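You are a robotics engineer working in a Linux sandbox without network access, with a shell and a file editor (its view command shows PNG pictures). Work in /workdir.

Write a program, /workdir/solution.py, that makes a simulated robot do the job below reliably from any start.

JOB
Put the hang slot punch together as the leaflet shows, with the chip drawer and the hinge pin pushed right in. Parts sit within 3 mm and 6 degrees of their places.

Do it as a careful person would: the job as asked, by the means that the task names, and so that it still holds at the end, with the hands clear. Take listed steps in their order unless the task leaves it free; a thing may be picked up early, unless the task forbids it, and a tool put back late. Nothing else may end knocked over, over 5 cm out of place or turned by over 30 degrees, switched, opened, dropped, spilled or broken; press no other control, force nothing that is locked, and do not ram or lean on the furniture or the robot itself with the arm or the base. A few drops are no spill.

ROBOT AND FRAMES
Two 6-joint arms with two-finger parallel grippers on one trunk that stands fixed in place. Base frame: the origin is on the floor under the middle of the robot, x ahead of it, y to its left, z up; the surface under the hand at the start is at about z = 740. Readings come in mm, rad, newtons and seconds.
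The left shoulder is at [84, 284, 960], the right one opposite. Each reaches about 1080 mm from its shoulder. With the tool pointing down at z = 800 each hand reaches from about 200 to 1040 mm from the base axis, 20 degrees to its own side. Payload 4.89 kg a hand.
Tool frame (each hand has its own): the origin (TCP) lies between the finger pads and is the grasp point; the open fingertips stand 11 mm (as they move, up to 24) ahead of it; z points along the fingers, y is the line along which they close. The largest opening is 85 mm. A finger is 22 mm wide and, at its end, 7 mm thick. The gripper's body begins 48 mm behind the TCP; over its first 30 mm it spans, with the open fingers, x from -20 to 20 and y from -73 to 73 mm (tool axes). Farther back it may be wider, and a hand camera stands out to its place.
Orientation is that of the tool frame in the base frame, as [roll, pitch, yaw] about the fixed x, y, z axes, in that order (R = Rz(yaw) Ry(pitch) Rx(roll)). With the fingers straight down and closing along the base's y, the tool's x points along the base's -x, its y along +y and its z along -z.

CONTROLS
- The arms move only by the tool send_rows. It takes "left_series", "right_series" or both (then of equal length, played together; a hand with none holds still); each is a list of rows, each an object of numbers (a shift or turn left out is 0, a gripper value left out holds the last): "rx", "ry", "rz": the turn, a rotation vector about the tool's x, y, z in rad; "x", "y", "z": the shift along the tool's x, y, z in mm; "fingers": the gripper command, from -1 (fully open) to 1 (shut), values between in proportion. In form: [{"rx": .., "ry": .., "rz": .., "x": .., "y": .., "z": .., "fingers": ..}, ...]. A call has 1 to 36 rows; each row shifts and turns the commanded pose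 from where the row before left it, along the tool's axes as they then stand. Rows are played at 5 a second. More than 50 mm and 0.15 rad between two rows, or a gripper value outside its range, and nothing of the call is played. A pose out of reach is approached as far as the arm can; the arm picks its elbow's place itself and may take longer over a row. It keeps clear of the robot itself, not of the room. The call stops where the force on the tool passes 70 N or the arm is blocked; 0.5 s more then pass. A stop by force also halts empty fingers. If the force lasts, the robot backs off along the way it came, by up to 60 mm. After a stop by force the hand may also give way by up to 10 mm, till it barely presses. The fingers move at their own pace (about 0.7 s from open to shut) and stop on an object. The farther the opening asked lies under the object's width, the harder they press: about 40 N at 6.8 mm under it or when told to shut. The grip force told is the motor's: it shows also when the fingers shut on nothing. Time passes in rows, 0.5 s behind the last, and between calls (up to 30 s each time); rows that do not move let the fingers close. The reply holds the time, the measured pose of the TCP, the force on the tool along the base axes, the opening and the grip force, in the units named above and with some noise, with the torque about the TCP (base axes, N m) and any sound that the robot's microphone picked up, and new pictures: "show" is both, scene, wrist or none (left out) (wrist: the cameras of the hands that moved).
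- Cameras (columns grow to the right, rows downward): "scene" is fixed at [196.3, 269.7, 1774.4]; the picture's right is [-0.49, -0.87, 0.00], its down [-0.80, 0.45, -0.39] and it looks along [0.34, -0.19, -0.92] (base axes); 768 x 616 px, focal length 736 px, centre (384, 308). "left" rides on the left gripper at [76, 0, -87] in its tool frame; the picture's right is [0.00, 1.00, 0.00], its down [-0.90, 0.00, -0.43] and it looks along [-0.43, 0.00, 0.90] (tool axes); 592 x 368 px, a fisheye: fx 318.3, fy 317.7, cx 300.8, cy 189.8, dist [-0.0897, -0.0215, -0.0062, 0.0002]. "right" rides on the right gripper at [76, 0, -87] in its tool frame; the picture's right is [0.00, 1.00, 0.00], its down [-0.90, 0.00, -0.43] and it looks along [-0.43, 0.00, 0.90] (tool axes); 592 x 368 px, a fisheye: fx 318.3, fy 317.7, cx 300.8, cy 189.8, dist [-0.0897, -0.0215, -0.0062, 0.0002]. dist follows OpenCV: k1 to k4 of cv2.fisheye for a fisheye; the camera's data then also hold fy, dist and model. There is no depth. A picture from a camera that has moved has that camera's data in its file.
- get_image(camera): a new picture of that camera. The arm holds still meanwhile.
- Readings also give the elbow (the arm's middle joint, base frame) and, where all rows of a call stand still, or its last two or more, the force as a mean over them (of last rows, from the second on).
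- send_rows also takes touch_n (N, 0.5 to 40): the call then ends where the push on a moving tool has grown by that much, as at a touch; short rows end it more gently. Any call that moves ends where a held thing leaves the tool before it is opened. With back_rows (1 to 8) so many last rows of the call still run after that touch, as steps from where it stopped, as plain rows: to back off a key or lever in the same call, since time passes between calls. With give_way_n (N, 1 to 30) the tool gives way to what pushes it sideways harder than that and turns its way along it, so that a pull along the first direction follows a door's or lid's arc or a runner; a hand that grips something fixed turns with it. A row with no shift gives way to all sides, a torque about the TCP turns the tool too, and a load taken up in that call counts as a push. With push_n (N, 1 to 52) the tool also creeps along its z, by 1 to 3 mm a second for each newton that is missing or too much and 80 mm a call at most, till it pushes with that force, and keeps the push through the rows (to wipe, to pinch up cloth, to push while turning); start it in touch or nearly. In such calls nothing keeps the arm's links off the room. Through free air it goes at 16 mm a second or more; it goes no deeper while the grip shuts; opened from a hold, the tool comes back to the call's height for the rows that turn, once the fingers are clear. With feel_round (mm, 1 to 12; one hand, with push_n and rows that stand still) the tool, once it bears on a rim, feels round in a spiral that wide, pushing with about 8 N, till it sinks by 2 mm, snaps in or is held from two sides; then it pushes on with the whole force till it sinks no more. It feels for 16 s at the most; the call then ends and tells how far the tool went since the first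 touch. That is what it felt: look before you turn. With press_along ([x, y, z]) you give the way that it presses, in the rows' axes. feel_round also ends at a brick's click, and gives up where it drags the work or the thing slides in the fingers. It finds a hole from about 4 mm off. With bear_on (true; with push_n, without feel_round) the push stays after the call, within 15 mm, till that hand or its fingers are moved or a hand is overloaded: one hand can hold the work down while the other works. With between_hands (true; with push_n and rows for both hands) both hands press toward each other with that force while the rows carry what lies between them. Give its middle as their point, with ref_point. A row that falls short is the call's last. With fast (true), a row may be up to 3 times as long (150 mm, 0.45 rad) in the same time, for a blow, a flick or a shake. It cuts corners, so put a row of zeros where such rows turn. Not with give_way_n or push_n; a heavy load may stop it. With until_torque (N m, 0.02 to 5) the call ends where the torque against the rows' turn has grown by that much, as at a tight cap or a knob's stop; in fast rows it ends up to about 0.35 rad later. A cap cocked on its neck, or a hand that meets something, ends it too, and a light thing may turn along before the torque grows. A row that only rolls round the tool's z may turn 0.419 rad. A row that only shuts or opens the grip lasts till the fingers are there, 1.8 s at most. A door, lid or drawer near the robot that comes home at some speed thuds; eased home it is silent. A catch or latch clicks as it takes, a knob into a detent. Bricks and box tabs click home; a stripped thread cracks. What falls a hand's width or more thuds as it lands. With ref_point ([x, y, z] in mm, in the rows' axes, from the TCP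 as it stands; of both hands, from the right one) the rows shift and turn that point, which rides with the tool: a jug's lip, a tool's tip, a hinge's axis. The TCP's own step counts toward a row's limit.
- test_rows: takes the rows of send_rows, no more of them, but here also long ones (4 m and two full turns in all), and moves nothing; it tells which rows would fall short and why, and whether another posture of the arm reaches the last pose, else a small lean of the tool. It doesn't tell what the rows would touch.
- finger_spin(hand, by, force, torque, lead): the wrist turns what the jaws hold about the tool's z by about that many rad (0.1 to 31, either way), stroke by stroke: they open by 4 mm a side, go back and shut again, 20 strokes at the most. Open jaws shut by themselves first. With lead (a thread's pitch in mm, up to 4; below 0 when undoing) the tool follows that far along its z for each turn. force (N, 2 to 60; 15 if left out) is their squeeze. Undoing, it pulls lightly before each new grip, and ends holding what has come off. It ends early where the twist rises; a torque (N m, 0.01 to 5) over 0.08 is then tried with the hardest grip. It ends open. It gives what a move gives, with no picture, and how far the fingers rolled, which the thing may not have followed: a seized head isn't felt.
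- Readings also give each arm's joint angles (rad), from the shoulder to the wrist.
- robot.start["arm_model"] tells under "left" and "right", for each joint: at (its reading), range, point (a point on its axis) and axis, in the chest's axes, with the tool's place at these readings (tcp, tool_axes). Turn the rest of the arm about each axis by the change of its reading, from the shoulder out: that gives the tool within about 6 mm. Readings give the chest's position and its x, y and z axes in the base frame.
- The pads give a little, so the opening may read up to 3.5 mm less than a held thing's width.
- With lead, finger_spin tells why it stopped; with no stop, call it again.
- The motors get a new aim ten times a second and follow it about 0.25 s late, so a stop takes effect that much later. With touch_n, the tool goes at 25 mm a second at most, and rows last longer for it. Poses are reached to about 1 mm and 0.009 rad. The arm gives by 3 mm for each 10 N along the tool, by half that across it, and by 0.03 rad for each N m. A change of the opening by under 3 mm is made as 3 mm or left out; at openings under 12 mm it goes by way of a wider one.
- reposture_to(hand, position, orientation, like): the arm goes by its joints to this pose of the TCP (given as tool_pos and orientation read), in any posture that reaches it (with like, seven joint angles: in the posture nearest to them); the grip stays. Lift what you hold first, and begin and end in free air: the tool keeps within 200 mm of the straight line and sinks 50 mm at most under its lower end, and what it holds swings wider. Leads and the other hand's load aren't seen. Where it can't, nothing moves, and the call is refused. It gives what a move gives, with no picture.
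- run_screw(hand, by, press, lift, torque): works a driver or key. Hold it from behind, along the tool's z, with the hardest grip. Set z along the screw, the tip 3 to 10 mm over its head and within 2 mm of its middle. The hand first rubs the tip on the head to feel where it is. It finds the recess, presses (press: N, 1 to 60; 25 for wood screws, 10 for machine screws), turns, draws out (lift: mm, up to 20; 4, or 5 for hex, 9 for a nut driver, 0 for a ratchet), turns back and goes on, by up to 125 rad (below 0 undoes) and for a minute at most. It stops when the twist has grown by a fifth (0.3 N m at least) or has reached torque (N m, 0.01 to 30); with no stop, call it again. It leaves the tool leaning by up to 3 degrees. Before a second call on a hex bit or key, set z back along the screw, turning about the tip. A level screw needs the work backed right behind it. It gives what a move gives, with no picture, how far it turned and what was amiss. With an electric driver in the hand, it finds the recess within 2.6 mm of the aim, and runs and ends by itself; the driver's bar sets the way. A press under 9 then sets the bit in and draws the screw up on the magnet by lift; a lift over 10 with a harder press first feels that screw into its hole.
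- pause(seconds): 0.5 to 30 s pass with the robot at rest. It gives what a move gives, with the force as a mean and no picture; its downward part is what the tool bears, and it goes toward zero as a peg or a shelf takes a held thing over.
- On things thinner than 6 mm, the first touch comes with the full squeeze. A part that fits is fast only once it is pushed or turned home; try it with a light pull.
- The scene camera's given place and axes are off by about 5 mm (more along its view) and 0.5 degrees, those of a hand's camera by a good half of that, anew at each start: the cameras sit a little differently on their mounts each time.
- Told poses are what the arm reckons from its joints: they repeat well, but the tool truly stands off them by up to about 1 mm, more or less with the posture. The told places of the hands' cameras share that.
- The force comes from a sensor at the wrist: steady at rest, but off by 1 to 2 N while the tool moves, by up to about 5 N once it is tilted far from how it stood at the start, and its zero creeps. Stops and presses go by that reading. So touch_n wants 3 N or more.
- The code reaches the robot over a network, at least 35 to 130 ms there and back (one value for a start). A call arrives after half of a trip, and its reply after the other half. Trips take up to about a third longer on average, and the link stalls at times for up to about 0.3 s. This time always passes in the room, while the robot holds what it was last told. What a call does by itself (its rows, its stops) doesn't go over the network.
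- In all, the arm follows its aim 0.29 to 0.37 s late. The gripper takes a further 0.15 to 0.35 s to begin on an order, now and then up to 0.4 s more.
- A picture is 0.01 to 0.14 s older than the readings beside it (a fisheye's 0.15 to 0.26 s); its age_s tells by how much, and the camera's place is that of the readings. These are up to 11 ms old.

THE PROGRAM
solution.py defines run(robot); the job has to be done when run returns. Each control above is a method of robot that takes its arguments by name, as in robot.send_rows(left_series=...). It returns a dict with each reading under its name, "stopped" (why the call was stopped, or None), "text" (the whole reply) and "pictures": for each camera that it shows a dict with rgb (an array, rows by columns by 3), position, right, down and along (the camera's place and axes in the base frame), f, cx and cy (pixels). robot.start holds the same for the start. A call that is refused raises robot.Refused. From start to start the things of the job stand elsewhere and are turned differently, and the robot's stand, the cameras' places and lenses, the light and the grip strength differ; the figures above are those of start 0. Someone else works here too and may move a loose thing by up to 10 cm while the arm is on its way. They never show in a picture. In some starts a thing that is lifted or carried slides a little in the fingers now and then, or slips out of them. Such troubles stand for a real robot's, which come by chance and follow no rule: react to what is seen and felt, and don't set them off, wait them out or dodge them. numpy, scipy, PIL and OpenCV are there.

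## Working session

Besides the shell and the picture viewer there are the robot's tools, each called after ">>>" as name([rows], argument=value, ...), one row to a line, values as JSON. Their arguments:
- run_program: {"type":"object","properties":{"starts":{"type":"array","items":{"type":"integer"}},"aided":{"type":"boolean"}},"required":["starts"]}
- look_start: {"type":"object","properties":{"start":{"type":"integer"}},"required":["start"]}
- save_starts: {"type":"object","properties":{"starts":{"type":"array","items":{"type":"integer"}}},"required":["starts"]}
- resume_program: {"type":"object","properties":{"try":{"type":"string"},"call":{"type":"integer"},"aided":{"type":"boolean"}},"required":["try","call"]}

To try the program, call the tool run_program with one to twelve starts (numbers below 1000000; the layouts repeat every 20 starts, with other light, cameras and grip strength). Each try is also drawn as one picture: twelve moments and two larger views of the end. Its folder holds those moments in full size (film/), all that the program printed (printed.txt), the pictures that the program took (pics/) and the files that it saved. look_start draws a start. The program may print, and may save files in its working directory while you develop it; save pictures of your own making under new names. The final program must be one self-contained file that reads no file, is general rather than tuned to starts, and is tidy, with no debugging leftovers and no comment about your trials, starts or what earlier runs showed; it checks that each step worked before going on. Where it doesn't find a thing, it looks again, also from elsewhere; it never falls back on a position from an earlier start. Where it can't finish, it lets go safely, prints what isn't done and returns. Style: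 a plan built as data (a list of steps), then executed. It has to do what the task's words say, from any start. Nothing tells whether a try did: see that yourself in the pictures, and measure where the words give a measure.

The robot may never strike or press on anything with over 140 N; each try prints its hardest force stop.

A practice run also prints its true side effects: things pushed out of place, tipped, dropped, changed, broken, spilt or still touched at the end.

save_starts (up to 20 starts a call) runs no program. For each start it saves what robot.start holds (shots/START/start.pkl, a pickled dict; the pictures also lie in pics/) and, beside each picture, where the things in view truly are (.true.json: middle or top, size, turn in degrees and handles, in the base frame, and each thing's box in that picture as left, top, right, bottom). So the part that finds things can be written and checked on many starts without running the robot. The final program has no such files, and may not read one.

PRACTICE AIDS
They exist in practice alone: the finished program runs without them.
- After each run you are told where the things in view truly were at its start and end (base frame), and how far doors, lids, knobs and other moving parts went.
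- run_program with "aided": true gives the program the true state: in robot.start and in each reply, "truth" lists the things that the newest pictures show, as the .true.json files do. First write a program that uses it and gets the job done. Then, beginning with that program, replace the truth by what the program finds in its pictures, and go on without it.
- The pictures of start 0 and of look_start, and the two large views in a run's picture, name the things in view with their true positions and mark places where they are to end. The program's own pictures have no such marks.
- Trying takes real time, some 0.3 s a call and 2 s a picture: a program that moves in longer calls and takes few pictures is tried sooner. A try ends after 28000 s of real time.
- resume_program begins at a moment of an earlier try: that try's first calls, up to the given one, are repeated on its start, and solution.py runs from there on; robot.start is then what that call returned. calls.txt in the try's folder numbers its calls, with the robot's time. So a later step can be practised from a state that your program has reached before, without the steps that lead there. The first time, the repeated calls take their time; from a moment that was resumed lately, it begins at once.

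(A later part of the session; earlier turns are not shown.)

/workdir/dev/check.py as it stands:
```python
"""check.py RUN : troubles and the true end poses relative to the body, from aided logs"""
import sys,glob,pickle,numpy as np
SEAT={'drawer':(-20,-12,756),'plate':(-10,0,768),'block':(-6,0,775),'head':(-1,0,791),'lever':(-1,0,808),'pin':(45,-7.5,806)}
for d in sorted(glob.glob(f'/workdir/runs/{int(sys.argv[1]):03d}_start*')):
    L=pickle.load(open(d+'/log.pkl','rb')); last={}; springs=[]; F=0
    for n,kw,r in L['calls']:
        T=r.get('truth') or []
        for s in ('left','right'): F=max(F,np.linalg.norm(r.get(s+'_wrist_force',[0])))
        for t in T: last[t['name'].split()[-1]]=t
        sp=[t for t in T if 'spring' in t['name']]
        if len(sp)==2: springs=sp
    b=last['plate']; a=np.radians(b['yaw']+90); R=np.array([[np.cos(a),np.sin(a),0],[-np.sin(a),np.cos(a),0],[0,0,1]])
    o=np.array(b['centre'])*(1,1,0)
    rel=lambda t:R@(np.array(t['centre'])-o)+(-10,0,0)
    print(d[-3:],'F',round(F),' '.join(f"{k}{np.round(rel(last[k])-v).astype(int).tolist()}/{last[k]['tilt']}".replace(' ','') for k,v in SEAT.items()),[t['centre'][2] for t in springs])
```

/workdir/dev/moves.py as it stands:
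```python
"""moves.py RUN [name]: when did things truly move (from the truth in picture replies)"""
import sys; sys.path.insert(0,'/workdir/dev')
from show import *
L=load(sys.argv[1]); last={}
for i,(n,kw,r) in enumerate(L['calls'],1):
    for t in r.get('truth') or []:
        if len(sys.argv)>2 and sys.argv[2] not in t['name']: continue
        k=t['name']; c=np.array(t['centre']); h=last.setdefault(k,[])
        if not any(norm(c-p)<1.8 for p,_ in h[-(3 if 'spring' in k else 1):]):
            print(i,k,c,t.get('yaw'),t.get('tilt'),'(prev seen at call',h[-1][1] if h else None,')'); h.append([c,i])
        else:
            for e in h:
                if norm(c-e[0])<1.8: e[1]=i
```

```bash
cd /workdir; export OMP_NUM_THREADS=1 OPENBLAS_NUM_THREADS=1; grep -n -B3 -A10 "fingers missed" runs/022_start188/debug.txt | cut -c1-180; python3 dev/moves.py 22_188 drawer | head -4; cat dev/build.py; ls dev; python3 dev/check.py 22 | cut -c1-140
```

```text
44-[64]    grasp cost 6.6
45-[66] pick right [ 358.  -163.   772.7] [ 0.06 -0.08  0.  ] -144 (0, -82.3, 9) 41.8 moved [ 0.5 -0.3  0. ] [0.71 0.79 0.4 ]
46-[72] grip 0.0 31.6 [ 1.3 -0.3 -0.2] [ 0.025 -0.     0.212 -0.    -0.002  0.   ]
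47:[72] chip drawer: the fingers missed the chip drawer
48-[74] == clearing the left hand
49-[74] == clearing the right hand
50-[75] == chip drawer
51-[81] found die plate [343.8 154.1 755.5] [ 0.003 -0.004  1.   ] 0 [0.64 0.6 ] 0.61
52-[87] found guide block [457.4 154.1 756.9] [-0.005 -0.001  1.   ] 0 [0.71 0.68] 0.69
53-[93] found return spring [371.5   3.3 753.9] [-0.    -0.002  1.   ] -144 [0.71 0.6 ] 0.87
54-[99] found punch head [581.2  83.3 752.8] [-0.538 -0.002  0.843] -41 [0.71 0.58] 0.61
55-[106] found slot punch lever [ 560.4 -148.3  753.5] [ 0.136 -0.009  0.991] -81 [0.55 0.47] 0.49
56-[112]        slot punch lever [ 559. -117.  745.] 0.154 [ 561. -149.  753.] 0.46 cover 0.85
57-[112]        slot punch lever [ 569. -183.  745.] 0.149 [ 561. -149.  753.] 0.46 cover 0.85
1 chip drawer [ 394. -137.  754.] -144.0 0 (prev seen at call None )
65 chip drawer [ 420. -122.  755.] -144.0 0 (prev seen at call 64 )
66 chip drawer [ 426. -118.  755.] -143.0 0 (prev seen at call 65 )
67 chip drawer [ 441. -109.  754.] -143.0 0 (prev seen at call 66 )
import sys, glob, re
src = ''.join(open(f).read() for f in sorted(glob.glob('/workdir/src/p*.py')))
open('/workdir/dev/sol.py', 'w').write(src)
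if '--final' in sys.argv:
    out = ''.join(l for l in src.splitlines(True) if not l.rstrip().endswith('# debug'))
else:
    src = ''.join(l.replace('print(', '_dbg(') if l.rstrip().endswith('# debug') else l for l in src.splitlines(True))
    out = src + '\n\n' + ''.join(open(a).read() for a in sys.argv[1:] if a.endswith('.py')) + open('/workdir/dev/hook.py').read()
open('/workdir/solution.py', 'w').write(out)
compile(out, 'solution.py', 'exec')
aided.py
base0.py
bench.py
build.py
bundle.py
calls.py
check.py
collect.py
crop.py
data.py
exp_spring.py
fake.py
fit0.py
geom.py
gridcal.py
hook.py
m1.py
m2.py
m3.py
m4.py
m5.py
m6.py
mont.py
moves.py
names.py
orth.py
probe.py
shapes0.py
show.py
sol.py
sub.py
184 F 26 drawer[-300,58,0]/0 plate[0,0,-20]/0 block[-133,45,-18]/0 head[-14,180,-37]/33 lever[-463,233,-55]/8 pin[-675,-1,-55]/9 [754.0, 754
185 F 29 drawer[-1,0,0]/0 plate[0,0,0]/0 block[0,0,0]/0 head[0,0,0]/1 lever[0,0,0]/1 pin[-1,-1,0]/15 [788.0, 788.0]
186 F 29 drawer[-1,0,0]/0 plate[0,0,0]/0 block[0,0,0]/0 head[0,0,0]/2 lever[0,0,0]/0 pin[-1,0,0]/15 [788.0, 788.0]
187 F 28 drawer[0,-1,0]/0 plate[0,0,0]/0 block[0,-1,0]/0 head[0,-1,0]/1 lever[0,0,0]/1 pin[0,0,0]/15 [788.0, 788.0]
188 F 31 drawer[-1,0,0]/0 plate[0,0,0]/0 block[0,0,0]/0 head[0,0,0]/2 lever[0,-1,0]/1 pin[-1,0,0]/15 [788.0, 788.0]
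189 F 32 drawer[-1,0,0]/0 plate[0,0,0]/0 block[0,0,0]/0 head[0,1,0]/2 lever[0,1,0]/1 pin[-1,0,0]/75 [788.0, 788.0]
190 F 30 drawer[-1,0,0]/0 plate[0,0,0]/0 block[0,0,0]/0 head[0,0,0]/1 lever[0,0,0]/1 pin[0,0,0]/15 [788.0, 788.0]
191 F 28 drawer[0,0,0]/0 plate[0,0,0]/0 block[0,0,0]/0 head[0,0,0]/2 lever[-1,0,0]/1 pin[-1,1,0]/15 [788.0, 788.0]
192 F 30 drawer[-1,0,0]/0 plate[0,0,0]/0 block[0,0,0]/0 head[0,0,0]/2 lever[0,0,0]/1 pin[-1,1,0]/15 [788.0, 788.0]
193 F 29 drawer[-1,0,0]/0 plate[0,0,0]/0 block[0,0,0]/0 head[0,1,0]/2 lever[0,1,0]/0 pin[-1,1,0]/135 [788.0, 788.0]
200 F 30 drawer[0,-1,0]/0 plate[0,0,0]/0 block[0,-1,0]/0 head[0,-1,0]/2 lever[0,0,0]/1 pin[0,-1,0]/15 [788.0, 788.0]
220 F 28 drawer[-1,0,0]/0 plate[0,0,0]/0 block[0,0,0]/0 head[0,0,0]/2 lever[0,0,0]/1 pin[-1,0,0]/15 [788.0, 788.0]
```

```bash
cd /workdir; wc -l src/*
```

```text
    90 src/p1_geometry.py
   271 src/p2_shapes.py
   331 src/p3_vision.py
   184 src/p4_arm.py
   134 src/p5_parts.py
   144 src/p6_bench.py
   350 src/p7_search.py
   487 src/p8_skills.py
   106 src/p9_plan.py
  2097 total
```

```bash
cd /workdir; cat src/p8_skills.py
```

```text
# ------------------------------------------------------------------------------ handling parts

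HOVER = 42.0            # how far short of a part the open fingers wait
STEEPEST = 58           # the most that a hand leans from straight down


class Handling:
    """Picks one part up, and sets it down at a free place in the stance in which it is best picked up."""

    def __init__(self, bench, finder, part):
        self.bench, self.finder, self.part = bench, finder, part
        self.arm, self.grasp, self.closed, self.failed = None, None, False, []

    @property
    def holding(self):
        return self.closed and abs(self.arm.opening - self.grasp.hold.width + 1) < 3.5

    @property
    def in_hand(self):
        return self.part.parent.T @ self.part.T

    def check_hold(self):
        if not self.holding:
            raise Trouble(f'the {self.part.name} has slipped out of the fingers')

    def tilt_cost(self, hold, tool):
        """The cost of a grip for setting the part down: how far the hand would have to lean."""
        lean = angle(tool[:3, 2], -self.part.kind.stances[0].pose[2, :3])
        return hold.cost / 3 + lean / 6 + 2 * max(0, lean - 45)

    def picks(self, grip_cost):
        """Every way to take the part as it lies, the cheapest first: cost, hold, tool on the part and in the world."""
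        options, lying = [], self.part.world @ np.array(self.part.kind.twins)
        for hold, tool in self.part.kind.grips:
            picks = lying @ tool
            leans = np.degrees(np.arccos(-picks[:, 2, 2].clip(-1, 1)))
            rolls = np.degrees(np.arcsin(picks[:, 2, 1].clip(-1, 1)))
            costs = grip_cost(hold, tool) + (leans ** 2 + rolls ** 2) / 90 + 3 * (1 + picks[:, 0, 0])
            options += [(costs[i], hold, tool, picks[i])
                        for i in np.flatnonzero((leans < STEEPEST) & (abs(rolls) < 35) & (costs < np.inf))]
        return sorted(options, key=lambda option: option[0])

    def variants(self, arm, hold, tool, pick, near, budget):
        """The grasps about one pick that have room for the fingers and cost under `budget` more, the cheapest first."""
        bench, found = self.bench, []
        for aside in (0, -4, 4, -8, 8):
            for shy in np.arange(0, 4.3, 0.6):
                move = shift((aside, 0, -shy))
                cost = 3 * abs(aside) + 6 * shy + 60 * (shy > max(0, hold.depth - 0.5))
                if cost < budget and bench.clearance(pick @ move, hold.width, [bench.room, *near]) > 0.9:
                    break
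            else:
                continue
            if bench.clearance(pick @ move, hold.width + 5, [self.part]) < 1.6:
                continue
            for gap, narrowness in ((10, 0), (7, 2), (4, 14)):
                grasp = Grasp(arm, pick @ move, inv(tool @ move), hold, hold.width + 2 * gap)
                room = min(bench.clearance(grasp.pick @ shift(-back * Z), grasp.opening, near)
                           for back in (0, 14, 28, HOVER))
                if room > 0.7:
                    found.append((cost + narrowness + 8 * max(0, 8 - room), grasp))
                if room > 8:
                    break
        return sorted((option for option in found if option[0] < budget), key=lambda option: option[0])

    def choose_grasp(self, arm, grip_cost, suits=lambda grasp: True):
        """The cheapest grasp that the arm reaches, that has room for the fingers and that suits; or None."""
        bench, best, least = self.bench, None, np.inf
        near = [t for t in bench.known(but=self.part) if t is bench.mat or t.distances([self.part.centre])[0] < 220]
        for cost, hold, tool, pick in self.picks(grip_cost):
            if cost >= least:
                break
            cost += sum(80 / (1 + (apart(pick, other, 25) / 8) ** 2) for other in self.failed)
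            if cost < least and all(arm.reaches(pick @ shift(-back * Z), bench.room) for back in (0, HOVER)):
                more, grasp = next((option for option in self.variants(arm, hold, tool, pick, near, least - cost)
                                    if suits(option[1])), (0, None))
                if grasp and bench.gets_to(arm, grasp.opening, grasp.pick @ shift(-HOVER * Z), grasp.pick):
                    best, least = grasp, cost + more
        print('   grasp cost', round(least, 1))  # debug
        return best

    def take(self, grasp, views):
        """Goes to the part, looks once more, and grips it."""
        bench, part, arm, before = self.bench, self.part, grasp.arm, self.part.world
        self.arm = arm
        self.failed.append(grasp.pick)
        bench.park(bench.other(arm))
        bench.travel(arm, grasp.pick @ shift(-HOVER * Z), opening=grasp.opening)
        fit([part], views + [bench.picture(arm, shake=None)], (5,) + FINE, bench.known())
        pick = part.world @ inv(before) @ grasp.pick
        print('pick', arm.name, pick[:3, 3].round(1), np.round(lean_and_yaw(pick)[0], 2), round(lean_and_yaw(pick)[1]), grasp.hold.point, grasp.opening, 'moved', (pick - grasp.pick)[:3, 3].round(1), part.scores.round(2))  # debug
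        if part.scores.min() < 0.75 * GOOD_FIT * part.kind.clarity:
            raise Trouble(f'the {part.name} has moved')
        self.grasp = grasp
        if arm.move(pick @ shift(-6 * Z), pace=5, touch_n=8) and arm.move(pick, pace=2, touch_n=8):
            arm.settle(pick, (0, 0, 0))
        elif norm((arm.tool - pick)[:3, 3]) < 2.5:
            arm.go(shift(0.5 * Z) @ arm.aim)
        else:
            raise Trouble(f'the fingers met something by the {part.name}')
        miss = to_twist(inv(arm.tool) @ pick) * (1, 0, 1, 0, 1, 0)
        arm.grip(0)
        print('grip', arm.opening, arm.readings[arm.name + '_grip_force'], arm.force, miss.round(3))  # debug
        if abs(arm.opening - grasp.hold.width + 1) > 3.5:
            raise Trouble(f'the fingers missed the {part.name}')
        self.closed = True
        self.failed.pop()
        contact = shift(apply(grasp.in_hand, grasp.hold.point))
        part.put(inv(contact) @ grasp.in_hand, None, Frame(from_twist(miss) @ contact, part.kind.slip, arm.hand))

    def let_go(self):
        """Opens the fingers and draws them back."""
        arm, opening = self.arm, self.grasp.opening
        if arm.opening < opening - 2:
            arm.grip(min(opening, arm.opening + 11) if self.holding else opening)
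        self.grasp, self.closed = None, False
        arm.go(arm.aim @ shift(-HOVER * Z), pace=12)

    def set_down(self):
        bench, arm, part, in_hand = self.bench, self.arm, self.part, self.in_hand
        spot, up, options = bench.free_spot(arm, part), in_hand[:3, :3] @ part.kind.stances[0].pose[2, :3], []
        points = np.vstack([apply(in_hand, part.shape.corners), gripper_shape(round(arm.opening)).skin])
        for yaw, axis, lean in itertools.product(range(-180, 180, 30), (X, Y), range(-54, 55, 3)):
            R = turn(Z, yaw) @ DOWN @ turn(axis, lean)
            tool = placed(R, apply(in_hand, part.shape.centre), spot)
            tool[2, 3] += spot[2] - apply(tool, points)[:, 2].min()
            drop = apply(tool @ in_hand, part.shape.corners)[:, 2].min() - spot[2]
            options.append((angle(R[:3, :3] @ up, Z) + 4 * drop + abs(yaw) / 60, tool))
        for _, tool in sorted(options, key=lambda option: option[0]):
            if (bench.clearance(tool, self.grasp.opening, bench.known(but=part)) > 6
                    and all(arm.reaches(tool @ shift(-back * Z), bench.room) for back in (0, HOVER))
                    and bench.gets_to(arm, arm.opening + 11, tool, tool @ shift(-HOVER * Z))):
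                print('set down', part.name, spot, round(_, 1))  # debug
                bench.travel(arm, shift(6 * Z) @ tool, part)
                arm.move(shift(-2 * Z) @ tool, pace=1, touch_n=4)
                break
        else:
            raise Trouble(f'there is no place for the {part.name}')
        self.check_hold()
        part.lay(part.world)
        if angle(arm.tool[:3, :3] @ up, Z) > 20:
            part.lose(part.centre)
        part.stances = part.kind.stances
        self.let_go()

    def move_aside(self, looker, views):
        """Moves the part, just located, to a free place. False if the fingers cannot get at it."""
        grasp = self.choose_grasp(looker, self.tilt_cost) or self.choose_grasp(self.bench.other(looker), self.tilt_cost)
        if grasp:
            self.take(grasp, views)
            self.set_down()
        return bool(grasp)

    def recover(self):
        """Leaves the part lying free and the hand clear of it."""
        if self.grasp is None:
            return
        if self.holding:
            with suppress(Trouble):
                return self.set_down()
        if self.holding:
            with suppress(Trouble):
                self.arm.move(shift((self.bench.floor - self.arm.aim[2, 3]) * Z) @ self.arm.aim, pace=3, touch_n=5)
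        if self.closed:
            self.part.lose(self.part.centre)
        self.part.stances = self.part.kind.stances
        with suppress(Trouble):
            self.let_go()


# ------------------------------------------------------------------------------ fitting parts

CAUGHT, FIRM_PUSH = 5.0, 26.0       # N
WATCHER_SLACK = (1.5, 1.5, 1.5, 0.003, 0.003, 0.003)
LOOSE_PLAY = (5, 5, 5, 0.1, 0.1, 0.1)


class Fitting(Handling):
    """One step: a hand fetches the part and brings it to its seat while the other hand watches."""
    way = None          # in the body's frame: the direction in which the part goes in,
    camera_side = None  # the side from which the hand's own camera sees that best,
    lean = 0            # and how far the hand leans back from the body
    watch_yaw = 0

    def __init__(self, bench, finder, step, part):
        super().__init__(bench, finder, part)
        self.step, self.body, self.helping, self.viewpoint = step, bench.body, None, None
        self.done, self.failures = False, 0
        self.drawn_back = False     # it has caught and been drawn back, which may have disturbed the parts under it

    @property
    def watcher(self):
        return self.bench.other(self.arm)

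    def before_seat(self, gap, nudge=(0, 0, 0)):
        """The part's pose in the world when it still has `gap` to go."""
        return self.body.T @ shift(nudge - gap * self.way) @ self.step.seat

    def offset(self):
        """How the part stands to its seat: the way still to go, the shift across that way, and the turn (rad)."""
        seat = self.before_seat(0)
        twist = to_twist(inv(seat) @ self.part.like(seat))
        return -twist[:3] @ self.way, norm(cross(twist[:3], self.way)), norm(twist[3:])

    def within(self, gap):
        """Whether the part is in line with its seat and no farther than `gap` from it."""
        along, across, turned = self.offset()
        return -3 < along < gap and across < 2.4 and turned < max(0.085, 1.7 / self.part.shape.radius)

    # ---- fetching

    def grip_cost(self, hold, tool):
        off = angle(tool[:3, 2], apply(turn(X, self.lean), -Z))
        return hold.cost + off ** 2 / 45 + 40 * (tool[:3, 0] @ self.camera_side < 0) if off < 52 else np.inf

    def finger_room(self, grasp, gap):
        bench, tool = self.bench, self.before_seat(gap) @ inv(grasp.in_hand)
        return bench.clearance(tool, grasp.hold.width + 10, [bench.room, *bench.known(but=self.part)])

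    def suits(self, grasp):
        """Whether the part can go in while it is held so."""
        return (self.finger_room(grasp, self.step.enough - 0.5) > 0.3
                and grasp.arm.reaches(self.before_seat(self.step.start) @ inv(grasp.in_hand), self.bench.room))

    def move_other(self, other, points, room):
        """Moves another part aside, if a close look shows it within `room` of these points."""
        self.helping, sighting = Handling(self.bench, self.finder, other), self.finder.locate(other)
        if other.distances(points).min() < room and not self.helping.move_aside(*sighting):
            raise Trouble(f'the {other.name} is in the way')

    def fetch(self):
        """Takes the part so that it can go in, first moving it or its neighbour if need be. False if it is in."""
        bench, part = self.bench, self.part
        for _ in range(4):
            self.arm, views = self.finder.locate(part, self.only_arm)
            if self.within(self.step.enough if self.only_arm else self.flush):
                return False
            for arm in (self.arm,) if self.only_arm else (self.arm, self.watcher):
                grasp = self.choose_grasp(arm, self.grip_cost, self.suits)
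                if grasp:
                    self.take(grasp, views)
                    return True
            if not self.move_aside(self.arm, views):
                points = apply(part.world, part.shape.points)
                gaps = {other: other.distances(points).min() for other in bench.loose(but=part)}
                if min(gaps.values(), default=np.inf) > 30:
                    break
                self.move_other(min(gaps, key=gaps.get), points, 30)
        raise Trouble(f'the fingers cannot get at the {part.name}')

    def recover(self):
        if self.helping:
            self.helping.recover()
        super().recover()

    # ---- going in

    def two_views(self):
        """What both hands see of the body, which is followed in these views."""
        bench = self.bench
        bench.face(self.watcher, apply(self.body.T, self.step.focus),
                   heading(self.body.T) - self.watcher.side * self.watch_yaw, -28, 220)
        views = [bench.picture(self.arm, shake=None), bench.picture(self.watcher, WATCHER_SLACK)]
        bench.track_body(views)
        return views

    def measure(self):
        """Measures the held part and the body together."""
        self.check_hold()
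        part, contact, known = self.part, self.part.parent, self.bench.known()
        views, contact.prior = self.two_views(), contact.T
        was = contact.T  # debug
        if contact.slack:
            refit(part, contact, np.multiply(contact.slack, (1.5, 0, 1.5, 0, 1, 0)), views, known)
            fit([part, self.body], views, FINE, known)
        print('  measure', part.scores.round(2), 'slip', to_twist(inv(was) @ contact.T).round(3), 'body', self.body.scores.round(2), to_twist(self.body.T).round(3))  # debug

    def line_up(self, nudge):
        """Brings the held part in line with its seat, looking again after every large correction."""
        arm = self.arm
        for _ in range(4):
            self.measure()
            held = replace(self.grasp, in_hand=self.in_hand)
            if norm(to_twist(inv(self.grasp.in_hand) @ held.in_hand)[3:]) > 0.2 and not self.suits(held):
                raise Trouble(f'the {self.part.name} has turned in the fingers')
            ready = self.before_seat(self.step.start, nudge)
            off = to_twist(inv(self.part.world) @ ready)
            arm.settle(ready @ inv(self.in_hand), apply(self.in_hand, self.step.lead), self.body.T[:3, :3] @ self.way)
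            print('  off', off.round(3), 'left', to_twist(inv(ready) @ self.part.world).round(3))  # debug
            if norm(off * np.r_[1 - abs(self.way), 60, 60, 60]) < 3:
                return

    def advance(self, stages):
        """Moves the held part in by stages (gap, pace, force) till a touch; gives the gap that is left."""
        arm, way, unloaded = self.arm, self.body.T[:3, :3] @ self.way, self.arm.force
        for gap, pace, force in stages:
            free = arm.move(shift((self.offset()[0] - gap) * way) @ arm.aim, pace=pace, touch_n=force)
            print('  gap', round(self.offset()[0], 1), 'force', arm.force, self.watcher.force, 'free' if free else 'STOP')  # debug
            if not free or (unloaded - arm.force) @ way > CAUGHT:
                break
        self.check_hold()
        return self.offset()[0]

    def insert(self):
        """Lines the part up and moves it in; where it catches, it is drawn back and tried a little aside."""
        step, arm = self.step, self.arm
        if not self.within(step.start):
            self.bench.travel(arm, self.before_seat(step.start + 4, 4 * Z) @ inv(self.in_hand), self.part)
        for nudge in step.nudges:
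            self.line_up(np.array(nudge))
            ready = arm.aim
            if self.go_in() < step.enough:
                self.part.put(inv(self.body.T) @ self.part.world, None, self.body)
                self.part.fitted = True
                return self.let_go()
            self.drawn_back = True
            self.come_back(ready)
        raise Trouble(f'the {self.part.name} does not go in')

    def come_back(self, ready):
        self.arm.go(ready, pace=4)

    def inspect(self):
        """Looks at the part, let go, from two sides, and makes sure that it sits in its place."""
        part = self.part
        score = Search(self.bench, part, self.two_views()).on_track(part.track[:6]).score
        print('  inspect', part.name, round(score, 2), part.scores.round(2), np.round(self.offset(), 3), self.body.scores.round(2), to_twist(self.body.T).round(3))  # debug
        if score + HEAD_START < SURE_FIT or not self.within(self.flush):
            part.lay(part.world)
            part.stances = part.kind.stances
            raise Trouble(f'the {part.name} does not sit in its place')

    def attempt(self):
        if not self.bench.body_known:
            self.finder.find_body()
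        if self.helping and self.helping.part.T is None:
            self.finder.locate(self.helping.part)
        self.clear_way()
        fetched = self.fetch()
        if fetched:
            self.insert()
        seen_in_place = not fetched and self.within(self.flush)
        self.press_home()
        if seen_in_place:
            self.part.put(self.step.seat, None, self.body)
        else:
            self.inspect()
        self.viewpoint = inv(self.body.T) @ self.arm.aim
        self.done, self.drawn_back, self.part.fitted = True, False, True

    def check_again(self):
        """Makes sure that the part is still in its place. If it is not, the step has to be done again."""
        self.bench.park(self.watcher)
        self.bench.travel(self.arm, self.body.T @ self.viewpoint)
        self.done, self.drawn_back = False, True
        self.inspect()
        self.done, self.drawn_back = True, False


class LowerIn(Fitting):
    """Sets a part down on the posts."""
    way, camera_side, watch_yaw, flush, only_arm = -Z, -X, 75, 2.5, None

    @staticmethod
    def play(gap):
        """How much the part may shift and tilt when it is let go `gap` before its seat."""
        return LOOSE_PLAY

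    def grip_cost(self, hold, tool):
        """Held far from its middle, a part might swing down and catch the body as it is carried over."""
        return super().grip_cost(hold, tool) if norm((hold.point - self.part.shape.centre)[:2]) < 20 else np.inf

    def clear_way(self):
        """From above, nothing is in the way."""

    def go_in(self):
        return self.advance([(self.step.start - 8, 1.0, self.step.touch), (-2, 2.2, 7)])

    def press_home(self):
        """Its weight keeps it down."""


class RockIn(LowerIn):
    """Sets a part down between the cheeks: one edge dips in first and is drawn up to its cheek, the other follows."""
    flush = 1.0

    def go_in(self):
        arm, (along, across) = self.arm, self.body.T[:3, :2].T
        ready, weight = arm.aim, arm.force[2]
        edge = apply(self.part.world, self.step.lead)
        dip = edge[2] - self.bench.floor - CHEEK_TOP + 2.9

        def rocked(roll, aside, down):
            return shift(aside * across - down * Z) @ placed(turn(along, roll), edge, edge) @ ready

        entered = (arm.move(rocked(6, 2.4, 0), rocked(6, 2.4, dip), pace=1.5, touch_n=self.step.touch)
                   and arm.move(rocked(6, -1.6, dip), pace=1.5)
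                   and arm.move(rocked(0, -1.6, dip), rocked(0, -0.4, dip + 4), pace=1, touch_n=self.step.touch))
        print('  rock', entered, round(self.offset()[0], 1), arm.force, weight, arm.readings['stopped'])  # debug
        return self.advance([(-2, 2.2, 7)]) if entered and arm.force[2] < weight + 2.7 else self.offset()[0]


class SlideIn(Fitting):
    """Slides a part in from the right and presses it home, while the left hand backs the body."""
    way, camera_side, lean, watch_yaw, flush = Y, Y, 12, 45, 1.2

    @staticmethod
    def play(gap):
        """The deeper the part is in, the less it can shift and tilt."""
        return np.minimum(np.multiply((0.4, 4, 0.4, 0.002, 0.002, 0.002), 1 + (gap / 14) ** 2), LOOSE_PLAY)

    @property
    def only_arm(self):
        return self.bench.right

    def pusher(self, gap):
        """The right hand's pose as its shut fingers touch the end of the part, `gap` before the seat."""
        x, _, z = self.step.focus
        butt = self.step.seat[1, 3] + self.part.shape.corners[:, 1].min() - gap
        return self.body.T @ placed(turn(X, 15) @ turn(Z, 90) @ DOWN, (-FINGER_HALF_WIDTH, 0, fingertip(0)),
                                    (x, butt, z))

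    def backer(self, gap):
        """The left hand's pose with its fingertips `gap` from the body's far side, in line with the push."""
        x, _, z = self.step.focus
        return self.body.T @ placed(turn(X, -22) @ turn(Z, -90) @ DOWN, (-FINGER_HALF_WIDTH, 0, fingertip(10)),
                                    (x, BODY_SIDE + gap, max(z, 15)))

    def suits(self, grasp):
        backer, tool = Frame(self.backer(0), shape=gripper_shape(10)), self.before_seat(7) @ inv(grasp.in_hand)
        return super().suits(grasp) and all(
            self.bench.clearance(tool @ shift(-back * Z), grasp.opening, [backer]) > 12 for back in (0, HOVER))

    def clear_way(self):
        """Moves other parts out of the lane in which the part and the fingers will go.

        The more often the step has failed, the less it trusts what it knows of their places."""
        bench, gaps = self.bench, np.arange(0, self.step.start + 10, 8)
        lane = np.vstack([apply(self.before_seat(gap), self.part.shape.points[::2]) for gap in gaps]
                         + [apply(self.pusher(gap - 10), gripper_shape(34).skin) for gap in gaps]
                         + [apply(self.backer(gap), gripper_shape(10).skin) for gap in (0, 15)])
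        for other in bench.parts:
            if other is not self.part and not other.fitted:
                gap = 100 if other.T is None else other.distances(lane).min()
                print('   lane', other.name, round(gap)) if gap < 30 else 0  # debug
                if gap < 11 + 45 * self.failures:
                    self.move_other(other, lane, 5)

    def back_body(self):
        if apart(self.watcher.aim, self.backer(0.7), 50) > 6:
            self.bench.travel(self.watcher, self.backer(12), opening=10)
            self.watcher.move(self.backer(0.7), pace=2.5, touch_n=6)

    def unback_body(self):
        self.watcher.go(shift(15 * self.body.T[:3, 1]) @ self.watcher.aim, pace=5)

    def go_in(self):
        step = self.step
        roomy = (gap for gap in np.arange(7, step.enough, 2) if self.finger_room(self.grasp, gap) > 2)
        short = next(roomy, step.enough - 2)
        self.back_body()
        return self.advance([(step.start - 9, 3, step.touch), (step.start - 17, 1.0, step.touch), (short, 2.2, 16)])

    def come_back(self, ready):
        super().come_back(ready)
        self.unback_body()

    def press_home(self):
        """Pushes the part's end with the shut fingers. The push grows and fades slowly, so that nothing is jolted."""
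        bench, arm, gap, way = self.bench, self.arm, max(0, self.offset()[0]), self.body.T[:3, 1]
        arm.go(shift(-(gap + 18) * way) @ arm.aim)
        self.back_body()
        bench.travel(arm, self.pusher(gap + 16), opening=0)
        unloaded = arm.force
        arm.move(self.pusher(gap + 4), pace=4, touch_n=15)
        for overshoot in range(6, 30, 3):
            free = arm.move(self.pusher(-overshoot), pace=1.2, touch_n=FIRM_PUSH)
            print('  push', overshoot, ((arm.tool - self.pusher(0))[:3, 3] @ way).round(1), (arm.force - unloaded).round(1), self.watcher.force, self.watcher.tool[:3, 3], arm.readings['stopped'])  # debug
            if not free or (unloaded - arm.force) @ way > FIRM_PUSH:
                break
        arm.go(self.pusher(gap + 16), pace=1.5)
        self.unback_body()
        self.part.put(self.step.seat, None, self.body)
        self.part.fitted = True
        bench.face(arm, apply(self.body.T, self.step.focus), heading(self.body.T) + 40, -5, 200)
```

```bash
cd /workdir; cat src/p4_arm.py src/p5_parts.py
```

```text
# -------------------------------------------------------------------------------------- arms

DOWN = pose(np.diag([-1.0, 1.0, -1.0]))
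WIDEST = 85.0
LINK_RADII = (85, 85, 75, 62)       # round the elbow and the three wrist joints
LEAST_REACH = 165.0                 # of the wrist, from the axis that the arm stands on


def lean_and_yaw(T):
    """Splits a tool pose into its lean from straight down (a rotation vector) and its yaw."""
    lean = swing(-Z, T[:3, 2])
    return to_twist(lean)[3:], heading(inv(lean) @ T @ DOWN)


def glide(A, B, pace, extra_yaw=0):
    """Evenly spaced tool poses from A (left out) to B."""
    (lean_a, yaw_a), (lean_b, yaw_b) = lean_and_yaw(A), lean_and_yaw(B)
    yaw = (yaw_b - yaw_a + 180) % 360 - 180 + extra_yaw
    n = max(1, math.ceil(max(norm(B[:3, 3] - A[:3, 3]) / pace,
                             (math.radians(abs(yaw)) + norm(lean_b - lean_a)) / 0.13)))
    return [from_twist(np.r_[A[:3, 3] + s * (B[:3, 3] - A[:3, 3]), lean_a + s * (lean_b - lean_a)])
            @ turn(Z, yaw_a + s * yaw) @ DOWN for s in np.arange(1, n + 1) / n]


def rows_along(poses):
    return [dict(zip(('x', 'y', 'z', 'rx', 'ry', 'rz'), to_twist(inv(a) @ b).tolist()))
            for a, b in zip(poses, poses[1:])]


class Arm:
    """One arm with its gripper and camera, driven by absolute tool poses."""

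    def __init__(self, robot, readings, name):
        self.robot, self.readings, self.name = robot, readings, name
        self.side = 1 if name == 'left' else -1
        model = robot.start['arm_model'][name]
        chest = pose(np.array(readings['chest axes']).T, readings['chest position'])
        self.moving = [i for i, (low, high) in enumerate(model['range']) if high > low]
        self.zero, self.limits = np.array(model['at'])[self.moving], np.array(model['range'])[self.moving]
        self.pivots = apply(chest, model['point'])[self.moving]
        self.axes = np.array(model['axis'])[self.moving] @ chest[:3, :3].T
        self.home = self.aim = self.tool
        self.hand, self.mount = Frame(self.tool), Frame(np.eye(4))

    @property
    def tool(self):
        R = Rotation.from_euler('xyz', self.readings[self.name + '_orientation']).as_matrix()
        return pose(R, self.readings[self.name + '_tool_pos'])

    @property
    def opening(self):
        return self.readings[self.name + '_grip_width']

    @property
    def force(self):
        return np.array(self.readings[self.name + '_wrist_force'])

    @property
    def gripper(self):
        return Frame(self.tool, shape=gripper_shape(round(self.opening)))

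    def chain(self, joints):
        """The joints' pivots and axes, and the tool's pose, at these joint angles."""
        M, pivots, axes = np.eye(4), [], []
        for pivot, axis, q in zip(self.pivots, self.axes, joints - self.zero):
            pivots.append(apply(M, pivot))
            axes.append(M[:3, :3] @ axis)
            M = M @ placed(turn(axis, math.degrees(q)), pivot, pivot)
        return np.array(pivots), np.array(axes), M @ self.home

    def solve(self, T, joints):
        """Joint angles near `joints` that give tool pose T, or None."""
        for _ in range(25):
            pivots, axes, M = self.chain(joints)
            error = np.r_[(T[:3, 3] - M[:3, 3]) / 300, to_twist(T @ inv(M))[3:]]
            if norm(error) < 0.005:
                return joints
            J = np.c_[cross(axes, M[:3, 3] - pivots) / 300, axes].T
            step = J.T @ np.linalg.solve(J @ J.T + 1e-4 * np.eye(6), error)
            joints = joints + step / max(1, abs(step).max() / 0.5)
        return None

    def within(self, joints, margin):
        return joints is not None and bool(
            ((joints > self.limits[:, 0] + margin) & (joints < self.limits[:, 1] - margin)).all())

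    def reaches(self, T, room):
        """Whether the arm gets to T in its usual posture, with play in every joint and its links off the room."""
        joints = self.solve(T, self.zero)
        if joints is None:
            return False
        joints = np.r_[joints[:-1], (joints[-1] + math.pi) % math.tau - math.pi]
        pivots = self.chain(joints)[0]
        return (self.within(joints, np.array([0.1, 0.1, 0.2, 0.1, 0.1, 0.12])) and abs(math.sin(joints[4])) > 0.3
                and norm((pivots[4] - pivots[0])[:2]) > LEAST_REACH and (room.distances(pivots[2:]) > LINK_RADII).all())

    def route(self, targets, pace):
        """Poses through the targets, each time turning the way that the wrist allows."""
        poses, joints = [self.aim], np.array(self.readings[self.name + '_joint angles'])[self.moving]
        for target in targets:
            for extra_yaw in (0, 360, -360):
                leg, q = glide(poses[-1], target, pace, extra_yaw), joints
                for T in glide(poses[-1], target, 60, extra_yaw):
                    q = self.solve(T, q)
                    if not self.within(q, 0.02):
                        break
                else:
                    poses, joints = poses + leg, q
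                    break
            else:
                raise Trouble(f'the {self.name} arm cannot get there')
        return poses

    def allows(self, *targets):
        """Whether the robot, which keeps clear of itself, would take the arm through the targets."""
        with suppress(Trouble, self.robot.Refused):
            poses = self.route(targets, 100)
            some = [poses[round(i)] for i in np.linspace(0, len(poses) - 1, min(len(poses), 37))]
            text = self.robot.test_rows(**{self.name + '_series': rows_along(some)})['text']
            print('   refused', self.name, targets[-1][:3, 3].round(), text[:150]) if 'fall short' in text else 0  # debug
            return 'fall short' not in text
        return False

    def send(self, rows, **options):
        try:
            reply = self.robot.send_rows(**{self.name + '_series': rows}, **options)
        except self.robot.Refused as refusal:
            raise Trouble(f'a move was refused: {refusal}') from None
        self.readings.update(reply)
        self.hand.T = self.tool
        return reply['stopped']

    def move(self, *targets, pace=40.0, opening=None, **options):
        """Moves through the targets. False if a touch or anything else ended it early."""
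        poses = self.route(targets, pace)
        poses.append(poses[-1])
        for first in range(0, len(poses) - 1, 36):
            leg = poses[first:first + 37]
            rows = rows_along(leg)
            if opening is not None:
                rows[0]['fingers'] = 1 - 2 * min(opening, WIDEST) / WIDEST
            stopped = self.send(rows, **options)
            if stopped:
                self.aim = self.nearest_on(leg)
                return False
            self.aim = leg[-1]
        return True

    def nearest_on(self, poses):
        """Where on a path the arm stands, or its own pose if it has left the path."""
        at, best = self.tool[:3, 3], (2.0, self.tool)
        for A, B in zip(poses, poses[1:]):
            step = B[:3, 3] - A[:3, 3]
            s = np.clip((at - A[:3, 3]) @ step / (step @ step + 1e-9), 0, 1)
            T = A @ from_twist(s * to_twist(inv(A) @ B))
            best = min(best, (apart(T, self.tool, 60), T), key=lambda c: c[0])
        return best[1]

    def go(self, *targets, **options):
        """A move through free air, which has to arrive."""
        for _ in range(3):
            if not self.move(*targets, **options):
                raise Trouble(f'the {self.name} arm was stopped: {self.readings["stopped"]}')
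            if apart(self.aim, self.tool, 100) < 3:
                return
            if norm(self.force) > 9:
                raise Trouble(f'the {self.name} hand has met something')
            self.aim, targets = self.tool, targets[-1:]
        raise Trouble(f'the {self.name} arm falls short')

    def settle(self, target, point, across=np.zeros(3)):
        """Works the joints' play out, so that `point` (tool frame) is true across the given direction."""
        self.go(target)
        for tolerance in (0.4, 0.6):
            miss = apply(target, point) - apply(self.tool, point)
            miss -= across * (miss @ across)
            if norm(miss) < tolerance:
                break
            self.move(shift(0.8 * miss) @ self.aim)

    def grip(self, opening):
        self.send([dict(fingers=1 - 2 * min(opening, WIDEST) / WIDEST)])


# ------------------------------------------------------------------------------------- parts

LEVEL = np.eye(4)


@dataclass(frozen=True, eq=False)
class Hold:
    """Where the fingers take a part: they close along `across` and reach `depth` past `point`."""
    point: tuple
    across: np.ndarray
    width: float
    depth: float
    cost: float = 0.0


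@dataclass(frozen=True, eq=False)
class Stance:
    """A way for a part to lie, and the turns in which to look for it so."""
    pose: np.ndarray
    unusual: bool = False
    yaws: range = range(0, 360, 10)


def usual(*turns):
    return tuple(Stance(turn(axis, degrees)) for axis, degrees in turns)


def tumbled(*turns):
    return tuple(Stance(turn(axis, degrees), True) for axis, degrees in turns)


@dataclass(frozen=True, eq=False)
class Kind:
    name: str
    shape: Shape
    stances: tuple                  # the ways it may lie, the best one to be picked up from first
    holds: tuple = ()
    tint: tuple = (0, 0)            # red and blue over green, against the mat; None for bare wire
    sparkle: float = 0.0            # the least that it sparkles in a close view, if it is bare metal
    twins: tuple = (LEVEL,)         # moves that bring it onto itself
    slack: tuple = (20, 20, 20, 0.3, 0.3, 0.3)      # how freely a fit may move it where it lies (base axes)
    slip: tuple = (4, 0.7, 4, 0.01, 0.15, 0.01)     # and in the fingers (tool axes); None if they hide it
    clarity: float = 1.0            # how much of its outline shows against the mat, compared with a plain part's

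    @property
    def slight(self):
        """Whether it is so small or thin that any clutter may look like it."""
        return self.sparkle > 0

    @cached_property
    def grips(self):
        """Every hold with every tool pose, in the part's frame, that takes it there."""
        grips = []
        for hold, flip, lean in itertools.product(self.holds, (1, -1), range(0, 360, 6)):
            y, z = flip * hold.across, apply(turn(hold.across, lean) @ swing(Y, hold.across), -Z)
            tcp = hold.point + z * (hold.depth - fingertip(hold.width))
            grips.append((hold, pose(np.transpose([cross(y, z), y, z]), tcp)))
        return grips


BODY = Kind('slot punch body', body_shape(), usual((Y, 0)))
DRAWER = Kind(
    'chip drawer', drawer_shape(), usual((Y, 0)) + tumbled((Y, 180), (Y, 90), (Y, -90), (X, 15), (X, -15)),
    (Hold((0, -82.3, 9), X, 21.8, 6.5), Hold((0, -55, 6), X, 37, 3.5, 30), Hold((0, -35, 6), X, 37, 3.5, 45),
     Hold((0, -78, 9), Z, 15.4, 8, 45)), (0.17, 0))
DIE = Kind(
    'die plate', plate_shape(-40, 3.8), usual((Y, 0)) + tumbled((Y, 22), (Y, -22), (X, 22), (X, -22)),
    (Hold((-13, 0, 2), Y, 57, 3.5), Hold((-24, 0, 2), Y, 57, 3.5, 15), Hold((-2, 0, 2), Y, 57, 3.5, 15),
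     Hold((-13, 0, 2), X, 54, 3.5, 45)), (0.015, 0))
GUIDE = Kind(
    'guide block', plate_shape(-32.1, 9.9, step=2),
    usual((Y, 0)) + tumbled((Y, 180), (Y, 90), (Y, -90), (X, 90), (X, -90), (Y, 22), (Y, -22), (X, 22), (X, -22)),
    (Hold((-9, 0, 5), Y, 57, 3.5), Hold((-19, 0, 5), Y, 57, 3.5, 15), Hold((1, 0, 5), Y, 57, 3.5, 15),
     Hold((-9, 0, 6), X, 46.1, 3.5, 45)), (0.03, -0.03))
SPRING = Kind(
    'return spring', spring_shape(), (Stance(LEVEL, yaws=range(1)), Stance(turn(Y, 90), yaws=range(0, 180, 15))),
    (Hold((0, 0, 9), Y, 11.6, 4.5), Hold((0, 0, 7.8), Z, 15.6, 3, 45)), None, 0.024,
    tuple(placed(turn(Z, spin) @ turn(Y, over), 7.8 * Z, 7.8 * Z) for spin in range(0, 360, 15) for over in (0, 180)),
    slack=(20, 20, 0.5, 0.002, 0.002, 0.3), slip=None, clarity=0.72)
HEAD = Kind(
    'punch head', head_shape(), usual((Y, 33), (Y, 0)) + tumbled((Y, 170), (Y, -84), (X, 65), (X, -65)),
    (Hold((-7, 0, 4), Y, 57, 6), Hold((-16, 0, 4), Y, 57, 6, 12), Hold((3, 0, 4), Y, 57, 6, 12),
     Hold((-4, 0, 4), X, 48.5, 6, 45)), (0.12, -0.25))
LEVER = Kind(
    'slot punch lever', lever_shape(), usual((Y, -8)) + tumbled((Y, 180), (X, 90), (X, -90), (Y, 14), (Y, -30)),
    (Hold((-33, 0, 8), Y, 56, 6.5), Hold((-45, 0, 8), Y, 56, 6.5, 10), Hold((-57, 0, 8), Y, 56, 6.5, 25),
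     Hold((-70, 0, 8), Y, 56, 6.5, 45), Hold((-42, 0, 9), Z, 11.7, 0.5, 45)), (0.07, -0.12))
PIN = Kind(
    'hinge pin', pin_shape(), (Stance(turn(X, -3), yaws=range(0, 360, 4)),) + tumbled((X, 14), (X, -20)),
    (Hold((0, -10, 0), X, 13.6, 5), Hold((0, -16, 0), X, 13.6, 5, 12), Hold((0, 14, 0), X, 4.8, 3, 45)),
    (0.05, -0.05), 0.01, tuple(turn(Y, spin) for spin in range(0, 360, 8)))

BODY_SLACK = (10, 10, 0.7, 0.003, 0.003, 0.2)


class Part(Frame):
    """A part and what is known of its pose.

    `track` holds its poses on the way into the body, the seat first, each with the play that it has there."""

    def __init__(self, kind, track=()):
        super().__init__(None, shape=kind.shape)
        self.kind, self.name, self.track = kind, kind.name, track
        self.stances = [stance for stance in kind.stances if not stance.unusual]
        self.last_seen, self.not_at, self.looks, self.fitted = None, [], 0, False

    def put(self, T, slack=None, parent=None):
        self.T, self.prior, self.slack, self.parent = T, T, slack, parent

    def lay(self, T, slack=None):
        """Puts it at T in the world, on a frame in its middle that has the base's axes."""
        middle = shift(apply(T, self.shape.centre))
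        self.put(inv(middle) @ T, None, Frame(middle, slack))
        self.fitted = False

    def lose(self, near):
        """It may have fallen, so it may lie any way up."""
        self.put(None)
        self.last_seen, self.not_at, self.stances, self.fitted = near, [], self.kind.stances, False

    def like(self, T):
        """Its pose, or that twin of it which is nearest to T."""
        return min((self.world @ twin for twin in self.kind.twins), key=lambda own: apart(own, T, 30))


@dataclass(frozen=True, eq=False)
class Grasp:
    arm: Arm
    pick: np.ndarray            # the tool's pose in the world
    in_hand: np.ndarray         # the part's pose in the tool frame
    hold: Hold
    opening: float
```

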